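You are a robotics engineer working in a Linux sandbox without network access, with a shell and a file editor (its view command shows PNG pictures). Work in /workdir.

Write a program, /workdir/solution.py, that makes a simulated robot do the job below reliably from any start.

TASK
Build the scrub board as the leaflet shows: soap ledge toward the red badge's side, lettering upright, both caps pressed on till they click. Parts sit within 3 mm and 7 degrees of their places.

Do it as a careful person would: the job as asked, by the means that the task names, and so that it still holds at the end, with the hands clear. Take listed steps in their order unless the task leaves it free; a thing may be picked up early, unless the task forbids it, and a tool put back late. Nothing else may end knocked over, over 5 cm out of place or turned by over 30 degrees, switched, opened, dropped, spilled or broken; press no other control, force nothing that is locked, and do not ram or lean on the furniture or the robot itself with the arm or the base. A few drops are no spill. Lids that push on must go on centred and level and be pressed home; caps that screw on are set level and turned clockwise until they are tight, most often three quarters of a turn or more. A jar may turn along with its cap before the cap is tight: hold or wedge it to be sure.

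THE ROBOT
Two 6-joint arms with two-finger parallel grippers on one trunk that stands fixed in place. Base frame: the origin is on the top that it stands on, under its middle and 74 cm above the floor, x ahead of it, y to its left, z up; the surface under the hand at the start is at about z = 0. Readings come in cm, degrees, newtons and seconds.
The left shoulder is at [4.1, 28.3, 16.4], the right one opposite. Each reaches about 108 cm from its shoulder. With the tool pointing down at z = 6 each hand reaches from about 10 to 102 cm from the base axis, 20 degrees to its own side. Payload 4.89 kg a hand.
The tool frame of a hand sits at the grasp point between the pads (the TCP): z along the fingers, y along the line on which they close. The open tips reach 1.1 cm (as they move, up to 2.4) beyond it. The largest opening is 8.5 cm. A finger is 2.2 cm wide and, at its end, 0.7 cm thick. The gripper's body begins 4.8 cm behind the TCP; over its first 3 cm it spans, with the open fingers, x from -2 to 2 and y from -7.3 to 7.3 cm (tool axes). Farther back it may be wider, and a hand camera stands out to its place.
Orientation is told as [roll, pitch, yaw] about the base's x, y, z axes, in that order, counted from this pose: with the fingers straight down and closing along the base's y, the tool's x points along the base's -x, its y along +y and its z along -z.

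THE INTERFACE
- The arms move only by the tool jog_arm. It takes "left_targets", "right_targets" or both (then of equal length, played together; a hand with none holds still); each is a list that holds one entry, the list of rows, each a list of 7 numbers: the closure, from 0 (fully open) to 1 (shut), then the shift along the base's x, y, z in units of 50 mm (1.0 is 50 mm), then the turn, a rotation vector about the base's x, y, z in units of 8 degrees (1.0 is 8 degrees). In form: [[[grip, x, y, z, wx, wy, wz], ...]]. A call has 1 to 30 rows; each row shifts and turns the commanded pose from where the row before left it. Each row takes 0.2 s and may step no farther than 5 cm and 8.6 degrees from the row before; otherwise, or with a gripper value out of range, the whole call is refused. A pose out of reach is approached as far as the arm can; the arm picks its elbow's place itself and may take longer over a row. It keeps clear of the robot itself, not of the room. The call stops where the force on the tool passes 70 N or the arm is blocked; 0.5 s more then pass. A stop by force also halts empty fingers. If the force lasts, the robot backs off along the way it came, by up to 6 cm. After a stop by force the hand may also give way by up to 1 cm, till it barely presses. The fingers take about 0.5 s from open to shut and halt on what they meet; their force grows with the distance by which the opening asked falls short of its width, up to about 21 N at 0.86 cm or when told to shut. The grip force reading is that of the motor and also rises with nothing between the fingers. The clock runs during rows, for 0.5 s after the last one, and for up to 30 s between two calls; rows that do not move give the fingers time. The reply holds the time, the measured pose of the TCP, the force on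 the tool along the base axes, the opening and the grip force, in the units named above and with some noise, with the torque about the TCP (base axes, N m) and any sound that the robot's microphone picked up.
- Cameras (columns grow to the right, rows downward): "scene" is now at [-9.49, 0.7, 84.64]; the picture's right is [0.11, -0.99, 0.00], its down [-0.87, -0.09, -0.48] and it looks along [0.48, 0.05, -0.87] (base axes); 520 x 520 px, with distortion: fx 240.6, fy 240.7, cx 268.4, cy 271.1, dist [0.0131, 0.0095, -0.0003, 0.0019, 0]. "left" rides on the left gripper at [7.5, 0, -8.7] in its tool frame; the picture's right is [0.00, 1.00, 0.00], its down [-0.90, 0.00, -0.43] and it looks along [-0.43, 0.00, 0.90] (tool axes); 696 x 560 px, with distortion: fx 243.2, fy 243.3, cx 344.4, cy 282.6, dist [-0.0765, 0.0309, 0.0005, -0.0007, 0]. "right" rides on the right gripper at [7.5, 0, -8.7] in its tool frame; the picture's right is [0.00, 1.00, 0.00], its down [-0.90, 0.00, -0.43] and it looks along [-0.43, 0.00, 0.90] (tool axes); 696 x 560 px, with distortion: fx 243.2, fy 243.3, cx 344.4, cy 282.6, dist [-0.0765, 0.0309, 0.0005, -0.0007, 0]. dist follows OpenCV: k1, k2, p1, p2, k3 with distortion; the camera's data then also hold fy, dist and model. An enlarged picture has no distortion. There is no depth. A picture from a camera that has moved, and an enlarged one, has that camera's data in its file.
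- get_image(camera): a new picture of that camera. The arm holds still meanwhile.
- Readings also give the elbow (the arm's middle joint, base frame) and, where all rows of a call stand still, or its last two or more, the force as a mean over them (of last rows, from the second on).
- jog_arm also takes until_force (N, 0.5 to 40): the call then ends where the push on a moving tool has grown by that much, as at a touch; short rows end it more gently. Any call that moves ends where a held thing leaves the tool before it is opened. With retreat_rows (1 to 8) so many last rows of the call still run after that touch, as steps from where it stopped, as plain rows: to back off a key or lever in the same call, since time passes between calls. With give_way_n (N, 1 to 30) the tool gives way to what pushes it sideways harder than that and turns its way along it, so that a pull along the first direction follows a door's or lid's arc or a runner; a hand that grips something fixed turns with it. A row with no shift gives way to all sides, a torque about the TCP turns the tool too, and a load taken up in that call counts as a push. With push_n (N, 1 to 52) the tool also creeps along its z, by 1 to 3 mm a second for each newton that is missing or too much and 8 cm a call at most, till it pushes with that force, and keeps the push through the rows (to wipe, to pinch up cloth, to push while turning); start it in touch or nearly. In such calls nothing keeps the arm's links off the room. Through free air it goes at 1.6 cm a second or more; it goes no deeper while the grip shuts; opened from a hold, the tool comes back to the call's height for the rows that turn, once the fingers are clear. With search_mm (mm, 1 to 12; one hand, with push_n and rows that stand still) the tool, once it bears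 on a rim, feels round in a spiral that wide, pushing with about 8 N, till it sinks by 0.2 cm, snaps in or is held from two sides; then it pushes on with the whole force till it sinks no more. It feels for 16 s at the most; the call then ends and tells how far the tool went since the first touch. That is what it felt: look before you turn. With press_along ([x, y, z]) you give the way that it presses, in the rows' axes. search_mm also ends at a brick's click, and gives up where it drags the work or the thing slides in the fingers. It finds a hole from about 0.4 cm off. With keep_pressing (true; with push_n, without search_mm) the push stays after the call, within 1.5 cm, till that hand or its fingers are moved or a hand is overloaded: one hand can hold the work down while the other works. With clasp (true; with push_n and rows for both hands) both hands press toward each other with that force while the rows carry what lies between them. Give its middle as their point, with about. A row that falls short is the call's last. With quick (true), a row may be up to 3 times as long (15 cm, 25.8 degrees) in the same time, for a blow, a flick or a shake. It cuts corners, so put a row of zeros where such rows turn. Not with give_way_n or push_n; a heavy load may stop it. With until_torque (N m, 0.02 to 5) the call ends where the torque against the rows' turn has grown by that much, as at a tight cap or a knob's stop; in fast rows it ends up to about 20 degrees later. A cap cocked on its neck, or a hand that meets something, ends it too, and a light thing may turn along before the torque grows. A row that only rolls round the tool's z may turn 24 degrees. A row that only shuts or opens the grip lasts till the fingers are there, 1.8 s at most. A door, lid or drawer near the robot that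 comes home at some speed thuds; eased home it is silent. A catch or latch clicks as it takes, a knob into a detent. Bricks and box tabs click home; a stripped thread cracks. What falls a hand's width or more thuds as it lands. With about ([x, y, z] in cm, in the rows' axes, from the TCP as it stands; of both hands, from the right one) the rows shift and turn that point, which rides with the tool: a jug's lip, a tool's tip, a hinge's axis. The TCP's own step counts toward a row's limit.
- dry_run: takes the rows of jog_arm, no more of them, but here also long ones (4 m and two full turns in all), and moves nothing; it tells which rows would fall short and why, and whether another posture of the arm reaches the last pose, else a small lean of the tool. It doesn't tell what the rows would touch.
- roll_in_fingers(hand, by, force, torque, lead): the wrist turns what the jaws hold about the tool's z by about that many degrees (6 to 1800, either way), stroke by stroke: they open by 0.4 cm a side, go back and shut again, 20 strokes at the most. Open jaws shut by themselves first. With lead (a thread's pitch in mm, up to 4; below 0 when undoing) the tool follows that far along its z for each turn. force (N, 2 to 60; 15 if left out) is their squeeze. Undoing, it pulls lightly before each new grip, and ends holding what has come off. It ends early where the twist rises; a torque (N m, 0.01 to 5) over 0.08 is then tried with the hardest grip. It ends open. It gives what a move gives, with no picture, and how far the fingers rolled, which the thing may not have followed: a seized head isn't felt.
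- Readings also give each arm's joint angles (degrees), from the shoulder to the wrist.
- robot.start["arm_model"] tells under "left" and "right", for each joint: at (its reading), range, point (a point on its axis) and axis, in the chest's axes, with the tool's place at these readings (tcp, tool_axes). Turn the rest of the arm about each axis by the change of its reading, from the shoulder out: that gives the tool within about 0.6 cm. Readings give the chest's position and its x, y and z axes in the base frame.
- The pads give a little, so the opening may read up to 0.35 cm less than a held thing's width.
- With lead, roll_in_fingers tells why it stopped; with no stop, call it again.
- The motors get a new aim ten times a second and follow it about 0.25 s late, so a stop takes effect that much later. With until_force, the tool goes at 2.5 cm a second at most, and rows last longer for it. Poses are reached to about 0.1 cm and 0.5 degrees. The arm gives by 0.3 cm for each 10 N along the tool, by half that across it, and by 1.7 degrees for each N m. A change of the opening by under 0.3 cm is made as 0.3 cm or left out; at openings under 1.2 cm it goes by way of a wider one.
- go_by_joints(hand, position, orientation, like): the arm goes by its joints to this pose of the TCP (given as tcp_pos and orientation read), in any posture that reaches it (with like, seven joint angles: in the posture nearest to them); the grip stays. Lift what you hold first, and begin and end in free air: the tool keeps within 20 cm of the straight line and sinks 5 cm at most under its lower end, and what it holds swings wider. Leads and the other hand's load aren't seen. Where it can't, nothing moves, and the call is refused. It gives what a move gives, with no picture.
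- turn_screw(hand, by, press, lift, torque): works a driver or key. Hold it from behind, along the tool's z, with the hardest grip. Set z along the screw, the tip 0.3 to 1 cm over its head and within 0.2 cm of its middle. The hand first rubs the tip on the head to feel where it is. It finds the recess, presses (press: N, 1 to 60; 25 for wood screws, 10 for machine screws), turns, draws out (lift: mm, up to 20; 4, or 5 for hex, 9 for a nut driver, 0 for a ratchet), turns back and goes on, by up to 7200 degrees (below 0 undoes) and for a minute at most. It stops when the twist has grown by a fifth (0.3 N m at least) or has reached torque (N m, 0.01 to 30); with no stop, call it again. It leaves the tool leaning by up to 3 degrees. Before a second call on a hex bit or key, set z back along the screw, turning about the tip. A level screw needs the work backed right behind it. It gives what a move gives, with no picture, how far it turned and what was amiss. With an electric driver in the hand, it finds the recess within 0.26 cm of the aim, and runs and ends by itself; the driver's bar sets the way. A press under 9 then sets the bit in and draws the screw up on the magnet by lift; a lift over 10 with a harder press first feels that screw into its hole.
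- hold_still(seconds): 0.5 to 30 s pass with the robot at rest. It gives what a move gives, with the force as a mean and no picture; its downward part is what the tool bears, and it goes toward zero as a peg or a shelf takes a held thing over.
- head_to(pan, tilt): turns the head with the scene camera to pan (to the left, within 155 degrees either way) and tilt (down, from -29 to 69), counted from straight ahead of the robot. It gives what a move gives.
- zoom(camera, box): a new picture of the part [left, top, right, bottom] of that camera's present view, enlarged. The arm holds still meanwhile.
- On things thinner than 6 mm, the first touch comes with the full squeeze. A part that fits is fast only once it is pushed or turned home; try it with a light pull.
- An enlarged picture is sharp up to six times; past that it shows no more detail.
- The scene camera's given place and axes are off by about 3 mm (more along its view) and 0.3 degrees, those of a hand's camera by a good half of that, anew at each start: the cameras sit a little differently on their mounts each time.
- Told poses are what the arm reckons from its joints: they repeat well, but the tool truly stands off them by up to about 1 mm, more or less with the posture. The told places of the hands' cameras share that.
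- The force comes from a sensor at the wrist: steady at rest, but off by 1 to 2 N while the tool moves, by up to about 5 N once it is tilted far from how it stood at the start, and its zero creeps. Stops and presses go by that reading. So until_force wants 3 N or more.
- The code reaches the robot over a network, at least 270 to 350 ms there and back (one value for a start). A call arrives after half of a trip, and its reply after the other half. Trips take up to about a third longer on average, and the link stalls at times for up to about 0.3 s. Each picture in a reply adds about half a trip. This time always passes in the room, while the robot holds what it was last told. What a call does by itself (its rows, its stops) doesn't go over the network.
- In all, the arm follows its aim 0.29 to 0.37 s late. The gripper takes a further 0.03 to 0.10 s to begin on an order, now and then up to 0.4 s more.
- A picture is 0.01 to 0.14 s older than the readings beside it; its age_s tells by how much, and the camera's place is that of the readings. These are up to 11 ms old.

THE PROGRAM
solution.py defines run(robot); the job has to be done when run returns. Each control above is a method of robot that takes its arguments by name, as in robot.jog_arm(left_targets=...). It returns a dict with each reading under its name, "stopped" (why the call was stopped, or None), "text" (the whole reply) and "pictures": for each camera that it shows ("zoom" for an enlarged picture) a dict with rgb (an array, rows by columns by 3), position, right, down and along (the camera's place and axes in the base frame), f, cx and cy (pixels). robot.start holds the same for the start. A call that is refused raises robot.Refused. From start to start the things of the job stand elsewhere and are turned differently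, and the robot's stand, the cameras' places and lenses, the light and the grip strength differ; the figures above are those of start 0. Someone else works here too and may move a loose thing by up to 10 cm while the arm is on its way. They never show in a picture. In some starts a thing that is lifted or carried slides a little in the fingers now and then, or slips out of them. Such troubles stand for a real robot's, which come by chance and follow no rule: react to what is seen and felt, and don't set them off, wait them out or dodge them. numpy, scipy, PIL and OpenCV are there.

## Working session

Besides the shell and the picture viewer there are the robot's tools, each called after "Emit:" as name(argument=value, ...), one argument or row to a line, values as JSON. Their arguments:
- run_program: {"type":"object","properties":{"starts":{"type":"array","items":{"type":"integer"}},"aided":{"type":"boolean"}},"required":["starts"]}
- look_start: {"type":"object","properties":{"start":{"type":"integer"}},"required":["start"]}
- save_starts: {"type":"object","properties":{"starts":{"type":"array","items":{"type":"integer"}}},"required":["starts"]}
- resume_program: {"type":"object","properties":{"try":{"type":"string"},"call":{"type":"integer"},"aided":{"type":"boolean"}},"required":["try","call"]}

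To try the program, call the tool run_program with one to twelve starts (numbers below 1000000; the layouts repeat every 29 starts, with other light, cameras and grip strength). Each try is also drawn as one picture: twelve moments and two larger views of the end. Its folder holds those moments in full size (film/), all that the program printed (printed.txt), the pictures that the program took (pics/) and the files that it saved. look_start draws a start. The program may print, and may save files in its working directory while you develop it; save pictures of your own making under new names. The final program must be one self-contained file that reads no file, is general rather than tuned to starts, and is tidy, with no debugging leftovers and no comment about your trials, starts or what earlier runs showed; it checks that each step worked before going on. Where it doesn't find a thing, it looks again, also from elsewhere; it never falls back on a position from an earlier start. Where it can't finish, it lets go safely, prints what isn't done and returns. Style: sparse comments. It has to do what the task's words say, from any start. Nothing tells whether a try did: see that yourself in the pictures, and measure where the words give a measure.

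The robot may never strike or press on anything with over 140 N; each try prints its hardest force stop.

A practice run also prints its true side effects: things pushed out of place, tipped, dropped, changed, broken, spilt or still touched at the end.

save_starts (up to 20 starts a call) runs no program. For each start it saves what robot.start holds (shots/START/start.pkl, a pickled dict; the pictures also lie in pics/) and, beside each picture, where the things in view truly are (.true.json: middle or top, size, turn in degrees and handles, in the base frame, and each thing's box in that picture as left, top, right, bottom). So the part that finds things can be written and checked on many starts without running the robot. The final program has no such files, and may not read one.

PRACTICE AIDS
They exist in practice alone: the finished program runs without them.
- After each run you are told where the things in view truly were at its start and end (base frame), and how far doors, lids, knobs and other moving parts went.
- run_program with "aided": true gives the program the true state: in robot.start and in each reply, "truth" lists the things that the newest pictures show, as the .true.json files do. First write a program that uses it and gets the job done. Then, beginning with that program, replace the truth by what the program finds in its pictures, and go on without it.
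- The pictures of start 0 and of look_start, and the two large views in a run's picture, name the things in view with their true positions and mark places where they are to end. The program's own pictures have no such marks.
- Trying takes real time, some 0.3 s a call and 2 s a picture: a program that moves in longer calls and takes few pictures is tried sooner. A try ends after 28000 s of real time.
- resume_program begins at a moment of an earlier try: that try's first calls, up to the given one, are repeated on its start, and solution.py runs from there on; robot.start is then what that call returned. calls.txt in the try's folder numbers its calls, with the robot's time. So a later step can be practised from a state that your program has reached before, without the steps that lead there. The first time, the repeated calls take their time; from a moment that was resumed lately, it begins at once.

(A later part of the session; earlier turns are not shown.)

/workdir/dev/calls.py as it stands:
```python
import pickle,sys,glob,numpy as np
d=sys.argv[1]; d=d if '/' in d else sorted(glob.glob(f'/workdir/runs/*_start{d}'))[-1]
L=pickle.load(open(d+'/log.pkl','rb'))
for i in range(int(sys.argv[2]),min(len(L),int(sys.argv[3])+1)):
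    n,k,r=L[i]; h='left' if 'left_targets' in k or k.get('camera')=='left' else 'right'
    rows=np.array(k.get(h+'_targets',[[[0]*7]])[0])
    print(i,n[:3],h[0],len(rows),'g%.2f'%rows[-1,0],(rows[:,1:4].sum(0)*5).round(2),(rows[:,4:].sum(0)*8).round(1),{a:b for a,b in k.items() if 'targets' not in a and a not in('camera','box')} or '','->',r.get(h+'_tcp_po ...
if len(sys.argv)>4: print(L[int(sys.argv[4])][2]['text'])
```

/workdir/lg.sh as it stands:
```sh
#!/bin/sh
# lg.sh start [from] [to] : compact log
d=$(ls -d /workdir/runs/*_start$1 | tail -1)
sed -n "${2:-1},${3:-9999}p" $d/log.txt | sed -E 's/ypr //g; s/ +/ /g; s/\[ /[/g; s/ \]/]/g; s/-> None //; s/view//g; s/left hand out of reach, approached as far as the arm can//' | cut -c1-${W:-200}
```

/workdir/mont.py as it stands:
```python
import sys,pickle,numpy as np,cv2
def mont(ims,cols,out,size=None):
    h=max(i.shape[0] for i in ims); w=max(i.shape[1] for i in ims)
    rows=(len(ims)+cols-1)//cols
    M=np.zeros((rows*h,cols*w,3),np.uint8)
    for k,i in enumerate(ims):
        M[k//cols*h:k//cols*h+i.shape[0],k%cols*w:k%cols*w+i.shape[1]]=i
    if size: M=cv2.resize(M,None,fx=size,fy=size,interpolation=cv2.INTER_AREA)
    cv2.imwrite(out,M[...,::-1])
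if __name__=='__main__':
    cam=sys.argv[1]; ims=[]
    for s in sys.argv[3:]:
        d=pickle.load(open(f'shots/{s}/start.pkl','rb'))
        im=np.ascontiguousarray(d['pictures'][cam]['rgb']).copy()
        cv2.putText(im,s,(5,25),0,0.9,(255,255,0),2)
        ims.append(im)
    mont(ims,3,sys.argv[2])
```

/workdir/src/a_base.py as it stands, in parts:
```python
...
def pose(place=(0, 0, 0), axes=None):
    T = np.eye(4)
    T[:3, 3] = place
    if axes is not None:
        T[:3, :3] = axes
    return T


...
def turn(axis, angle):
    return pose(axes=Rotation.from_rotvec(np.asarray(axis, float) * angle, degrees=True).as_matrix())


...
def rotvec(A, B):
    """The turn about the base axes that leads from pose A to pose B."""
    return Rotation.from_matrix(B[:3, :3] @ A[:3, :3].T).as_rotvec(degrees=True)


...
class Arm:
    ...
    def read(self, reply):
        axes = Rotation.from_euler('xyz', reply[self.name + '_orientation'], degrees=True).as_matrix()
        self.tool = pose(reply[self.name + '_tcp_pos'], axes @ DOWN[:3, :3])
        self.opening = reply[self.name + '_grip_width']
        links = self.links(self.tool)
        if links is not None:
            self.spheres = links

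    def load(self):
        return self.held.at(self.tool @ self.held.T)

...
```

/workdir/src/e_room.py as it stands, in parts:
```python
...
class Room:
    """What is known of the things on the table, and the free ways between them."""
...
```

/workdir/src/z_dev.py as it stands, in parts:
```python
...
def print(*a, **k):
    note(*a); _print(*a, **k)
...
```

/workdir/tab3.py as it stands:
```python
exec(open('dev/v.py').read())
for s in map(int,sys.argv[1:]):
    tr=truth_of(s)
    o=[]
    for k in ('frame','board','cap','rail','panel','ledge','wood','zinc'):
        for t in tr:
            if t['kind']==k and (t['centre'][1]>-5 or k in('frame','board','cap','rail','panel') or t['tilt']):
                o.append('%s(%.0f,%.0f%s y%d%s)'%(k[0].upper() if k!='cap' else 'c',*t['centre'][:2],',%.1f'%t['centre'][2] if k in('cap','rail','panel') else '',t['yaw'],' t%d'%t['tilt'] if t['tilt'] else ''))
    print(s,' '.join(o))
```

```bash
cd /workdir && W=190 ./lg.sh 17 1 200
```

```text
 #30 study_frame [frame 0.80 (37.09 2.96 0.94) [90. 0. 0.], [0, 1, 2, 3, 4, 5, 6, 7]] frame 0.00 (37.09 2.96 0.94) [-90. -0. -0.][[0.13 -0.16 0. -0.07 0.01 0.04], [0.03 0.23 0.09 0.1 -0.02 0
 #30 survey [] 
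 board 0.67 (37.06 2.96 0.01) [-90.1 0. 0.]
 frame 0.00 (37.09 2.96 0.94) [-90. -0. -0.]
 leaflet 0.87 (53.29 -26.97 0.46) [-88.2 -0.1 -29.9]
 cap 0.97 (49.00 1.75 1.50) [0. 0. 0.]
 cap 0.96 (31.50 0.00 1.50) [0. 0. 0.]
 ledge 0.80 (46.58 -19.27 1.53) [-90. 0. 0.7]
 wood 0.77 (42.42 25.19 1.90) [90.1 -0.1 0.3]
 wood 0.71 (31.20 30.71 1.82) [100.7 -0. -0.]
 wood 0.67 (37.36 -19.27 2.02) [90. 0. 7.1]
 rail 0.74 (24.57 2.17 1.53) [90.8 -0. -0.]
 panel 0.75 (48.08 25.15 3.08) [90. -0. 0.2]
 zinc 0.76 (25.25 32.51 1.84) [88.8 0. 0.2]
 zinc 0.76 (37.15 30.99 1.87) [103.6 0. 0.4]
 zinc 0.70 (31.86 -19.25 1.75) [90. 0. 0.1]
 zinc 0.67 (26.24 -19.25 1.81) [90. 0. 0.2]
 doubted []
 #34 inspect [zinc 0.76 (37.15 30.99 1.87) [103.6 0. 0.4]] -> [zinc 0.70 (37.28 30.99 1.98) [1.036e+02 1.000e-01 -3.000e-01], [13, 14]] 
 #42 take [left, zinc 0.70 (37.28 30.99 1.98) [1.036e+02 1.000e-01 -3.000e-01], G[(-2.30 0.00 1.95) [-0. 0. 180.] w1.3 c0.0], 3.30, [13, 14]] open 1.33
 #43 check_hold [left] open 1.33
 #45 check_hold [left, 16] zinc 0.00 (2.40 0.00 2.05) [1.000e-01 -1.000e-01 -1.798e+02] seen 0.64
 #45 track_frame [[16]] frame 0.78 (37.08 2.99 0.93) [-90. -0. -0.]
 #47 check_hold [left, 17] zinc 0.00 (2.34 0.03 2.01) [-2.000e-01 1.000e-01 -1.798e+02] seen 0.67
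 #47 track_frame [[16, 17]] frame 0.77 (37.09 3.01 0.95) [-90.1 0.1 -0.]
 #50 check_hold [left] open 1.29
 #51 check_hold [left, 18] zinc 0.00 (2.36 0.02 2.04) [-0.3 -0.2 -179.9] seen 0.65
 #52 check_hold [left] open 1.29
 #52 lower [left, (0.00 0.00 4.50) [180. 0. 0.], 9.30, 20.75] -> True 
 #56 is_seated [0, [left]] -> True 
 #61 inspect [zinc 0.70 (31.86 -19.25 1.75) [90. 0. 0.1]] -> [zinc 0.76 (31.91 -19.23 1.80) [89.9 -0.2 -0.5], [20, 21]] 
 #69 take [right, zinc 0.76 (31.91 -19.23 1.80) [89.9 -0.2 -0.5], G[(2.30 0.00 1.95) [180. 0. 180.] w1.3 c0.0], 3.30, [20, 21]] open 1.33
 #70 check_hold [right] open 1.29
 #72 check_hold [right, 23] zinc 0.00 (2.37 0.01 2.00) [179.9 1.7 -180.] seen 0.70
 #72 track_frame [[23]] frame 0.72 (37.19 2.89 0.92) [-90. -0.1 0.3]
 #74 check_hold [right, 24] zinc 0.00 (2.39 0.01 1.99) [-180. 1.9 179.8] seen 0.68
 #74 track_frame [[23, 24]] frame 0.75 (37.19 2.90 0.93) [-89.9 -0.1 0.2]
 #77 t=204 stopped in row 5 (right hand): the force on the tool changed by as much as was asked; the commanded pose now lies on the row's line, as far along as the tool got | ["stopped in ro
 #78 check_hold [right] open 1.29
 #78 lower [right, (0.00 0.00 6.50) [180. 0. 0.], 7.50, 18.75] -> False 
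 #81 check_hold [right, 25] zinc 0.00 (2.40 0.00 2.03) [180. 1.8 179.8] seen 0.69
 #81 track_frame [[25]] frame 0.72 (37.19 2.87 0.92) [-90. -0.1 0.2]
 #83 check_hold [right, 26] zinc 0.00 (2.41 -0.03 2.01) [180. 1.9 -179.9] seen 0.69
 #83 track_frame [[25, 26]] frame 0.74 (37.19 2.89 0.92) [-89.9 -0.2 0.2]
 #87 check_hold [right] open 1.29
 #88 check_hold [right, 27] zinc 0.00 (2.41 0.02 2.05) [-179.9 2.3 180.] seen 0.66
 #88 t=221 stopped in row 16 (right hand): the force on the tool changed by as much as was asked; the commanded pose now lies on the row's line, as far along as the tool got | ["stopped in r
 #89 check_hold [right] open 1.29
 #89 lower [right, (0.00 0.00 6.50) [180. 0. 0.], 7.50, 18.75] -> False 
 #92 check_hold [right, 28] zinc 0.00 (2.39 0.02 2.04) [180. 2. -179.9] seen 0.69
 #92 track_frame [[28]] frame 0.71 (37.18 2.86 0.91) [-90. -0.2 0.2]
 #94 check_hold [right, 29] zinc 0.00 (2.40 -0.01 2.01) [180. 2.2 -179.8] seen 0.69
 #94 track_frame [[28, 29]] frame 0.72 (37.17 2.89 0.91) [-89.9 -0.2 0.2]
 #97 check_hold [right] open 1.29
 #98 check_hold [right, 30] zinc 0.00 (2.38 0.01 2.09) [-179.9 2.3 -179.4] seen 0.69
 #99 check_hold [right] open 1.29
 #99 lower [right, (0.00 0.00 6.50) [180. 0. 0.], 7.50, 18.75] -> True 
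 #103 is_seated [1, [right]] -> True 
 #107 inspect [zinc 0.67 (26.24 -19.25 1.81) [90. 0. 0.2]] -> [zinc 0.78 (26.27 -19.23 1.76) [90. -0.1 -0.1], [32, 33]] 
 #113 take [right, zinc 0.78 (26.27 -19.23 1.76) [90. -0.1 -0.1], G[(2.30 0.00 1.95) [180. 0. 180.] w1.3 c0.0], 3.30, [32, 33]] open 1.29
 #114 check_hold [right] open 1.29
 #116 check_hold [right, 35] zinc 0.00 (2.44 0.01 2.25) [180. 0. -180.] seen 0.57
 #116 track_frame [[35]] frame 0.77 (37.18 2.87 0.91) [-89.9 -0.2 0.3]
 #118 check_hold [right, 36] zinc 0.00 (2.41 -0.02 2.04) [179.9 2.5 -179.6] seen 0.71
 #118 track_frame [[35, 36]] frame 0.77 (37.18 2.92 0.91) [-89.9 -0.1 0.3]
 #120 check_hold [right] open 1.29
 #121 check_hold [right, 37] zinc 0.00 (2.43 0.01 2.05) [-180. 2.6 -179.3] seen 0.64
 #121 t=285 stopped in row 4 (right hand): the force on the tool changed by as much as was asked; the commanded pose now lies on the row's line, as far along as the tool got | ["stopped in r
 #122 check_hold [right] open 1.29
 #122 lower [right, (0.00 0.00 8.50) [180. 0. 0.], 5.70, 16.75] -> False 
 #125 check_hold [right, 38] zinc 0.00 (2.40 0.06 2.04) [179.9 2.4 -179.5] seen 0.71
 #125 track_frame [[38]] frame 0.77 (37.16 2.88 0.92) [-90. -0.2 0.2]
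 #127 check_hold [right, 39] zinc 0.00 (2.40 -0.01 2.03) [179.9 2.4 -179.1] seen 0.69
 #127 track_frame [[38, 39]] frame 0.77 (37.17 2.90 0.96) [-89.8 -0.2 0.2]
 #130 check_hold [right] open 1.29
 #131 check_hold [right, 40] zinc 0.00 (2.44 0.01 2.14) [-179.9 3.4 -179.] seen 0.66
 #132 check_hold [right] open 1.29
 #132 lower [right, (0.00 0.00 8.50) [180. 0. 0.], 5.70, 16.75] -> True 
 #136 is_seated [2, [right]] -> True 
 #141 inspect [zinc 0.76 (25.25 32.51 1.84) [88.8 0. 0.2]] -> [zinc 0.74 (25.32 32.52 1.81) [88.8 0. -0.4], [42, 43]] 
 #149 take [left, zinc 0.74 (25.32 32.52 1.81) [88.8 0. -0.4], G[(-3.16 0.00 2.18) [-0. -20. 180.] w1.3 c2.9], 3.30, [42, 43]] open 1.33
 #150 check_hold [left] open 1.33
 #152 check_hold [left, 45] zinc 0.00 (2.19 0.04 3.14) [0. -20.9 -179.8] seen 0.72
 #152 track_frame [[45]] frame 0.77 (37.10 2.96 0.92) [-89.9 -0.1 0.]
 #154 check_hold [left, 46] zinc 0.00 (2.34 0.06 3.20) [-1.000e-01 -2.180e+01 -1.796e+02] seen 0.71
 #154 track_frame [[45, 46]] frame 0.78 (37.08 3.02 0.95) [-89.9 0. -0.1]
 #156 t=355 stopped in row 4 (left hand): the force on the tool changed by as much as was asked; the commanded pose now lies on the row's line, as far along as the tool got | ["stopped in ro
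 #157 check_hold [left] open 1.29
 #157 lower [left, (0.00 0.00 10.50) [180. 0. 0.], 8.10, 14.75] -> False 
 #160 check_hold [left, 47] zinc 0.00 (2.34 0.05 3.04) [-0.2 -23.5 -179.6] seen 0.71
 #160 track_frame [[47]] frame 0.78 (37.08 3.07 0.93) [-89.8 0.1 -0.1]
 #162 check_hold [left, 48] zinc 0.00 (2.37 0.06 3.19) [-1.000e-01 -2.370e+01 -1.794e+02] seen 0.69
 #162 track_frame [[47, 48]] frame 0.80 (37.09 3.09 0.93) [-89.8 0.1 -0.1]
 #165 t=365 stopped in row 3 (left hand): the force on the tool changed by as much as was asked; the commanded pose now lies on the row's line, as far along as the tool got | ["stopped in ro
 #166 check_hold [left] open 1.29
 #166 lower [left, (0.00 0.00 10.50) [180. 0. 0.], 8.10, 14.75] -> False 
 #169 check_hold [left, 49] zinc 0.00 (2.32 0.03 3.32) [-0. -23. -179.3] seen 0.72
 #169 track_frame [[49]] frame 0.79 (37.09 3.08 0.91) [-89.7 0.2 -0.1]
 #171 check_hold [left, 50] zinc 0.00 (2.30 0.03 3.44) [0. -22.9 -179.2] seen 0.72
 #171 track_frame [[49, 50]] frame 0.79 (37.11 3.09 0.93) [-89.7 0.2 -0.1]
 #173 t=375 stopped in row 5 (left hand): the force on the tool changed by as much as was asked; the commanded pose now lies on the row's line, as far along as the tool got | ["stopped in ro
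 #174 check_hold [left] open 1.29
 #174 lower [left, (0.00 0.00 10.50) [180. 0. 0.], 7.80, 14.75] -> False 
Step 4: the zinc does not go in.
 #176 plan_set_down [left] -> (43.54 43.06 3.27) [0.3 -22.9 179.2] 
 #178 check_hold [left] open 1.29
 #216 survey [] 
 board 0.67 (37.06 2.96 0.01) [-90.1 0. 0.]
 frame 0.75 (37.07 2.97 0.97) [-90. -0.1 -0.]
 leaflet 0.90 (53.26 -26.96 0.51) [-88.2 -0.2 -30.1]
 cap 0.98 (49.00 1.75 1.50) [0. 0. 0.]
 cap 0.96 (31.50 0.00 1.50) [0. 0. 0.]
 ledge 0.84 (46.53 -19.23 1.54) [-90. -0. 0.5]
 wood 0.71 (31.13 30.66 1.84) [1.004e+02 -0.000e+00 1.000e-01]
 wood 0.71 (42.40 25.20 1.84) [89.9 -0. 0.1]
 wood 0.63 (37.29 -19.20 1.79) [90.1 0.8 9.1]
 rail 0.76 (24.56 2.17 1.53) [90.7 0.2 0.1]
 panel 0.77 (48.05 25.15 3.16) [90. 0. -0.]
 zinc 0.70 (46.76 43.07 0.98) [179.9 -0. 0.5]
 doubted [zinc 0.42 (64.46 -49.03 0.97) [1.769e+02 -1.000e-01 0.000e+00]]
 #221 inspect [zinc 0.70 (46.76 43.07 0.98) [179.9 -0. 0.5]] -> [zinc 0.76 (46.83 43.13 0.91) [-1.799e+02 0.000e+00 1.000e-01], [67, 68]] 
 #227 take [left, zinc 0.76 (46.83 43.13 0.91) [-1.799e+02 0.000e+00 1.000e-01], G[(-2.30 0.00 1.95) [-0. 0. 180.] w1.3 c0.0], 3.30, [67, 68]] open 1.29
 #228 check_hold [left] open 1.29
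 #230 check_hold [left, 70] zinc 0.00 (2.45 0.03 2.26) [-0. 0.2 179.8] seen 0.52
 #230 track_frame [[70]] frame 0.76 (37.05 2.99 0.95) [-90. -0.1 -0.]
 #232 check_hold [left, 71] zinc 0.00 (2.42 0.06 2.04) [0. -2.3 179.9] seen 0.65
 #232 track_frame [[70, 71]] frame 0.77 (37.07 2.99 0.96) [-90.1 -0. -0.]
 #233 t=506 stopped in row 5 (left hand): the force on the tool changed by as much as was asked; the commanded pose now lies on the row's line, as far along as the tool got | ["stopped in ro
 #234 check_hold [left] open 1.29
 #234 lower [left, (0.00 0.00 10.50) [180. 0. 0.], 3.60, 14.75] -> False 
 #237 check_hold [left, 72] zinc 0.00 (2.37 0.06 1.70) [-0. -2.7 180.] seen 0.56
 #237 track_frame [[72]] frame 0.78 (37.08 3.01 0.94) [-90. -0. -0.]
 #239 check_hold [left, 73] zinc 0.00 (2.35 0.06 1.63) [-0.2 -2.8 -180.] seen 0.64
 #239 track_frame [[72, 73]] frame 0.78 (37.09 3.01 0.94) [-90.1 -0. -0.]
 #243 check_hold [left] open 1.29
 #244 check_hold [left, 74] zinc 0.00 (2.29 0.02 1.40) [-0.4 -1.9 179.8] seen 0.64
 #245 check_hold [left] open 1.29
 #245 lower [left, (0.00 0.00 10.50) [180. 0. 0.], 3.90, 14.75] -> True 
 #249 is_seated [3, [left]] -> True 
 #253 inspect [wood 0.71 (31.13 30.66 1.84) [1.004e+02 -0.000e+00 1.000e-01]] -> [wood 0.75 (31.22 30.69 1.88) [1.006e+02 -0.000e+00 1.000e-01], [76, 77]] 
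 #259 take [left, wood 0.75 (31.22 30.69 1.88) [1.006e+02 -0.000e+00 1.000e-01], G[(-2.30 0.00 1.95) [-0. 0. 180.] w1.3 c0.0], 3.30, [76, 77]] open 1.33
 #260 check_hold [left] open 1.33
 #262 check_hold [left, 79] wood 0.00 (2.29 0.01 1.53) [-1.000e-01 -1.000e-01 -1.799e+02] seen 0.65
 #262 track_frame [[79]] frame 0.77 (37.08 3.02 0.95) [-90.1 0.1 -0.]
 #264 check_hold [left, 80] wood 0.00 (2.27 0.05 1.55) [-0. 0.2 -179.8] seen 0.67
 #264 track_frame [[79, 80]] frame 0.77 (37.10 3.02 0.98) [-90.1 0.1 0.]
 #266 check_hold [left] open 1.29
 #267 check_hold [left, 81] wood 0.00 (2.29 0.03 1.60) [-0. 1.1 -179.8] seen 0.70
 #268 check_hold [left] open 1.29
 #268 lower [left, (0.00 0.00 12.50) [180. 0. 0.], 1.80, 12.75] -> True 
 #272 is_seated [4, [left]] -> True 
 #277 inspect [wood 0.63 (37.29 -19.20 1.79) [90.1 0.8 9.1]] -> [wood 0.73 (37.49 -19.23 1.81) [90. -0. -0.3], [83, 84]] 
 #283 take [right, wood 0.73 (37.49 -19.23 1.81) [90. -0. -0.3], G[(2.30 0.00 1.95) [180. 0. 180.] w1.3 c0.0], 3.30, [83, 84]] open 1.29
 #284 check_hold [right] open 1.29
 #286 check_hold [right, 86] wood 0.00 (2.29 0.03 1.55) [-179.9 -0.3 179.7] seen 0.71
 #286 track_frame [[86]] frame 0.75 (37.12 2.95 0.94) [-90. -0. 0.1]
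 #288 check_hold [right, 87] wood 0.00 (2.27 -0.01 1.76) [-179.9 -0.9 179.7] seen 0.70
 #288 track_frame [[86, 87]] frame 0.77 (37.16 2.92 0.94) [-90. -0.1 0.2]
 #292 check_hold [right] open 1.29
 #293 check_hold [right, 88] wood 0.00 (2.28 -0.00 1.64) [-180. 0.4 179.7] seen 0.68
 #293 t=633 stopped in row 18 (right hand): the force on the tool changed by as much as was asked; the commanded pose now lies on the row's line, as far along as the tool got | ["stopped in 
 #294 check_hold [right] open 1.29
 #294 lower [right, (0.00 0.00 14.50) [180. 0. 0.], 0.00, 10.75] -> True 
 #298 is_seated [5, [right]] -> True 
 #303 inspect [wood 0.71 (42.40 25.20 1.84) [89.9 -0. 0.1]] -> [wood 0.76 (42.53 25.18 1.87) [90.1 -0.1 0.], [90, 91]] 
 #309 take [left, wood 0.76 (42.53 25.18 1.87) [90.1 -0.1 0.], G[(6.43 -0.00 2.75) [-0. 10. 180.] w1.3 c7.9], 3.30, [90, 91]] open 1.29
 #310 check_hold [left] open 1.29
 #312 check_hold [left, 93] wood 0.00 (-5.85 0.01 3.73) [1.000e-01 1.010e+01 -1.797e+02] seen 0.71
 #312 track_frame [[93]] frame 0.74 (37.11 2.96 0.93) [-90. -0. 0.]
 #314 check_hold [left, 94] wood 0.00 (-6.30 0.05 3.80) [0.2 11. -179.6] seen 0.59
 #314 track_frame [[93, 94]] frame 0.75 (37.12 3.00 0.97) [-90. 0. 0.]
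Step 7: the wood has turned in the hand.
 #316 plan_set_down [left] -> (32.91 43.08 3.52) [1.000e-01 1.100e+01 1.796e+02] 
 #318 check_hold [left] open 1.29
 #318 t=697 stopped in row 9 (left hand): the force on the tool changed by as much as was asked; the commanded pose now lies on the row's line, as far along as the tool got | ["stopped in ro
Not done: wood, ledge, panel, rail, cap, cap
```

```bash
cd /workdir && python3 dev/calls.py 17 75 78 | cut -c1-210; python3 dev/calls.py 17 86 90 89| cut -c1-250; python3 dev/calls.py 17 97 100 | cut -c1-210; python3 tab3.py 5 14 15 25 | cut -c1-300 | head -20; python3 -c "
import json;d=json.load(open('/workdir/shots/17/pics/000_scene.true.json'));print(d['things'][:2]); print(json.load(open('/workdir/shots/17/pics/000_scene.json')))"
```

```text
75 jog r 1 g1.00 [ 0.05 -0.04  0.01] [-0.1  0.3  0.2]  -> [37.17, 5.38, 28.16] [0.2, 2.0, 90.4] F [-0.1, 0.1, -1.1] w 1.29 
76 jog r 1 g1.00 [-0.08  0.05 -0.07] [-0.1 -0.2 -0.3]  -> [37.04, 5.45, 28.0] [0.3, 2.0, 90.4] F [0.0, 0.0, -1.0] w 1.29 
77 jog r 8 g1.00 [ 0.01 -0.   -2.  ] [0. 0. 0.] {'until_force': 4} -> [37.06, 5.46, 27.33] [0.2, 2.0, 90.4] F [0.1, -0.2, -0.8] w 1.29 stopped in row 5 (right hand): the force on the tool changed by as much as 
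78 jog r 2 g1.00 [ 0.02 -0.03  1.76] [-0.1 -0.2 -0.3]  -> [37.05, 5.46, 29.12] [-0.2, 1.9, 89.9] F [0.5, 0.6, -1.3] w 1.29 
86 jog r 8 g1.00 [ 0.01 -0.01 -2.  ] [0. 0. 0.] {'until_force': 4} -> [37.06, 5.39, 26.1] [-0.3, 1.8, 90.2] F [1.7, -0.3, -0.3] w 1.29 
87 get r 1 g0.00 [0 0 0] [0 0 0]  -> None None F None w None 
88 jog r 19 g1.00 [ 0.04 -0.02 -9.25] [0. 0. 0.] {'until_force': 4} -> [37.07, 5.38, 19.02] [-0.3, 1.9, 90.3] F [0.6, -0.2, -1.0] w 1.29 stopped in row 16 (right hand): the force on the tool changed by as much as was asked; the commanded pose now lie
89 jog r 7 g1.00 [ 0.02  0.08 10.1 ] [-0.5  0.1 -0.1]  -> [36.99, 5.46, 29.06] [-0.3, 2.2, 90.1] F [0.5, -0.1, -1.1] w 1.29 
90 jog r 3 g1.00 [5.   0.01 4.38] [0. 0. 0.]  -> [42.03, 5.49, 33.45] [-0.3, 2.2, 90.1] F [0.2, 0.1, -1.3] w 1.29 
time_s: 223.2
left_tcp_pos: [37.98, 44.87, 33.47]
left_orientation: [0.1, -0.2, -0.3]
left_contact_force: [0.6, 0.2, 0.0]
left_ft_torque: [0.0, 0.08, 0.02]
left_grip_width: 2.93
left_grip_force: 0.2
left_joint angles: [-29.8, -28.0, 0.0, 112.6, 84.8, 90.0, -30.1]
left_elbow: [-10.89, 31.5, 53.91]
right_tcp_pos: [36.99, 5.46, 29.06]
right_orientation: [-0.3, 2.2, 90.1]
right_contact_force: [0.5, -0.1, -1.1]
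right_ft_torque: [0.03, 0.07, -0.01]
right_grip_width: 1.29
right_grip_force: 26.4
right_joint angles: [44.0, 9.4, 0.0, 87.8, 95.8, 91.8, -46.1]
right_elbow: [10.52, -36.71, 58.31]
right joints allow a turn about the tool's z of: [220.0, -130.0]
chest position: [0.0, -0.01, 16.4]
chest axes: [[1.0, 0.0, 0.0], [0.0, 1.0, 0.0], [0.0, 0.0, 1.0]]
head pan, tilt: [10.4, 63.8]
97 get r 1 g0.00 [0 0 0] [0 0 0]  -> None None F None w None 
98 jog r 19 g1.00 [ 0.03 -0.03 -9.25] [0. 0. 0.] {'until_force': 4} -> [37.05, 5.4, 16.79] [-0.9, 2.6, 89.7] F [0.7, 0.2, -0.7] w 1.29 
99 jog r 3 g0.66 [0. 0. 0.] [0. 0. 0.]  -> [37.05, 5.4, 16.8] [-0.9, 2.6, 89.7] F [0.3, 0.2, 0.2] w 2.93 
100 jog r 7 g0.66 [-0.05  0.04 13.25] [0. 0. 0.]  -> [36.97, 5.51, 30.0] [-0.9, 2.5, 89.7] F [0.3, 0.0, -0.9] w 2.93 
5 F(28,1 y2) B(31,4 y-90) c(42,15,2.0 y-170) c(41,9,2.0 y-166) R(13,-2,0.7 y-89) P(42,27,3.1 y-90) W(25,29 y88) W(36,20 y91) Z(18,31 y98) Z(31,27 y-90)
14 F(51,16 y-176 t3) B(38,13 y-89) c(35,15,2.0 y-176) c(44,28,2.0 y101) R(16,9,0.7 y64) P(48,36,3.1 y-89) W(32,37 y-110) W(43,39 y-102) Z(17,29 y-65) Z(38,43 y92)
15 F(48,6 y-163 t3) B(37,3 y-90) c(32,6,2.0 y-90) c(30,-3,2.0 y-180) R(18,-7,0.7 y75) P(48,25,3.1 y-90) W(31,28 y84) W(42,25 y-90) Z(17,29 y118) Z(37,25 y-90)
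25 F(47,5 y2 t3) B(37,3 y-90) c(32,6,2.0 y-90) c(32,0,2.0 y-90) R(16,-4,0.7 y67) P(54,23,0.6 y84 t90) W(32,25 y-90) W(42,25 y-90) Z(20,30 y-90) Z(29,35 y-91)
[{'name': 'scrub board frame', 'centre': [37.1, 3.0, 14.0], 'size': [20.8, 12.4, 26.2], 'yaw': -90.0, 'tilt': 0, 'foot_top_z': [0.9, 27.1], 'box': [254, 208, 324, 276]}, {'name': 'zinc slat', 'centre': [25.3, 32.5, 1.9], 'size': [16.0, 1.3, 2.0], 'yaw': 89.0, 'tilt': 0, 'foot_top_z': [0.9, 2.9], 'box': [180, 265, 223, 277]}]
{'position': [-9.88, 1.12, 84.33], 'right': [0.1797, -0.9837, 0.0], 'down': [-0.8823, -0.1612, -0.4423], 'along': [0.4351, 0.0795, -0.8969], 'f': 248.6, 'cx': 268.4, 'cy': 271.1, 'fy': 248.7, 'dist': [0.0131, 0.0095, -0.0003, 0.0019, 0], 'model': 'radial', 'age_s': 0.035}
```

```bash
cd /workdir && cat > tmp/e1.py <<'E'
exec(open('/workdir/dev/v.py').read())
L=pickle.load(open(sorted(glob.glob('runs/*_start17'))[-1]+'/log.pkl','rb'))
R=Room(pickle.load(open('shots/17/start.pkl','rb')))
for i,(n,k,r) in enumerate(L):
    if n!='jog_arm': continue
    for a in R.arms:
        if a.name+'_targets' in k:
            rows=np.array(k[a.name+'_targets'][0])
            for row in rows: a.aim=pose(a.aim[:3,3]+row[1:4]*5,(turn(row[4:],8)@a.aim)[:3,:3])
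            a.read(r)
            if 31<i<78: print(i,a.name[0],len(rows),(rows[:,1:4].sum(0)*5).round(2),'err',(a.tool-a.aim)[:3,3].round(2),rotvec(a.aim,a.tool).round(1),'S' if r['stopped'] else '')
            if r['stopped']: a.aim=a.tool
E
python3 tmp/e1.py
```

```text
32 l 9 [25.27  6.1   0.  ] err [-0.    0.01  0.  ] [-0.1  0.2 -0.2] 
34 l 13 [-12.02   2.17 -23.57] err [-0.06 -0.04  0.02] [-0.  -0.1 -0.3] 
36 l 2 [-0.09 -0.01 -2.55] err [-0.06 -0.06 -0.01] [-0.   0.   0.1] 
37 l 1 [0.06 0.06 0.01] err [ 0.01 -0.1  -0.01] [-0.   0.1  0.1] 
38 l 1 [-0.06  0.04  0.01] err [-0.06 -0.04 -0.04] [-0.1  0.1  0.3] 
39 l 1 [ 0.07 -0.05  0.03] err [-0.01  0.02 -0.07] [-0.1  0.1 -0.1] 
40 l 9 [ 0.09  0.01 -3.5 ] err [ 0.02 -0.06  0.  ] [-0.1  0.1 -0.1] 
41 l 3 [0. 0. 0.] err [ 0.01 -0.06  0.01] [-0.1  0.1 -0. ] 
42 l 12 [ 0.    0.   29.58] err [-0.06 -0.02  0.06] [-0.1  0.1 -0. ] 
43 l 9 [  4.28 -28.12   0.  ] err [-0.03 -0.08  0.04] [-0.2 -0.   0. ] 
45 l 3 [-5.02 -0.08 -5.28] err [-0.06 -0.01  0.  ] [-0.1 -0.3 -0.1] 
47 l 1 [ 0.04  0.07 -0.01] err [ 0.02 -0.07 -0.01] [-0.2 -0.   0.2] 
48 l 1 [-0.08  0.06  0.01] err [ 0.01 -0.05  0.08] [-0.3  0.3  0.1] 
49 l 8 [-0.  0. -2.] err [ 0.02 -0.07 -0.03] [-0.3  0.3  0.1] 
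51 l 19 [-0.01  0.01 -9.45] err [ 0.03 -0.07 -0.02] [-0.2  0.3  0.1] 
52 l 3 [0. 0. 0.] err [ 0.02 -0.07 -0.01] [-0.2 -0.2  0.1] 
53 l 7 [ 0.01 -0.01 13.45] err [-0.03  0.01  0.02] [-0.2 -0.2  0.1] 
54 l 7 [-13.94  -5.15   3.28] err [ 0.04 -0.07 -0.05] [-0.  -0.1  0. ] 
56 l 19 [14.9  49.43  0.  ] err [-0.03 -0.11 -0.03] [-0.  -0.2 -0.2] 
57 r 12 [-19.18  33.24   0.  ] err [ 0.02 -0.09  0.05] [-0.1  0.   0. ] 
59 r 12 [31.3  -2.17  0.  ] err [ 0.03 -0.1   0.02] [-0.  -0.   0.3] 
61 r 16 [-18.28  -3.01 -23.74] err [ 0.01 -0.1   0.09] [-0.1  0.   0.2] 
63 r 2 [-0.04  0.01 -2.51] err [-0.04 -0.13  0.01] [0.1 0.2 0.1] 
64 r 1 [ 0.04  0.13 -0.01] err [ 0.02 -0.09  0.05] [-0.3 -0.2 -0.2] 
65 r 1 [-0.05 -0.04 -0.04] err [-0.04 -0.09  0.08] [-0.2 -0.1 -0.1] 
66 r 1 [ 0.06 -0.   -0.03] err [ 0.04 -0.07  0.02] [-0.1  0.1  0.1] 
67 r 9 [ 0.07  0.02 -3.5 ] err [-0.02 -0.1   0.05] [-0.1  0.1  0.1] 
68 r 3 [0. 0. 0.] err [-0.02 -0.1   0.06] [-0.1  0.2  0.1] 
69 r 12 [ 0.    0.   29.83] err [-0.05 -0.16  0.12] [-0.1  0.2  0.1] 
70 r 7 [10.21 22.11  0.  ] err [ 0.01 -0.1   0.07] [ 0.1 -0.1 -0.1] 
72 r 3 [-5.03  0.1  -5.4 ] err [ 0.01 -0.13  0.07] [-0.2 -0.  -0. ] 
74 r 1 [-0.    0.18 -0.08] err [-0.04 -0.09  0.06] [-0.1 -0.3 -0.2] 
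75 r 1 [ 0.05 -0.04  0.01] err [ 0.05 -0.14  0.14] [-0.  -0.1  0.1] 
76 r 1 [-0.08  0.05 -0.07] err [ 0.   -0.11  0.05] [0.  0.3 0.3] 
77 r 8 [ 0.01 -0.   -2.  ] err [ 0.01 -0.1   1.38] [0.  0.2 0.3] S
```

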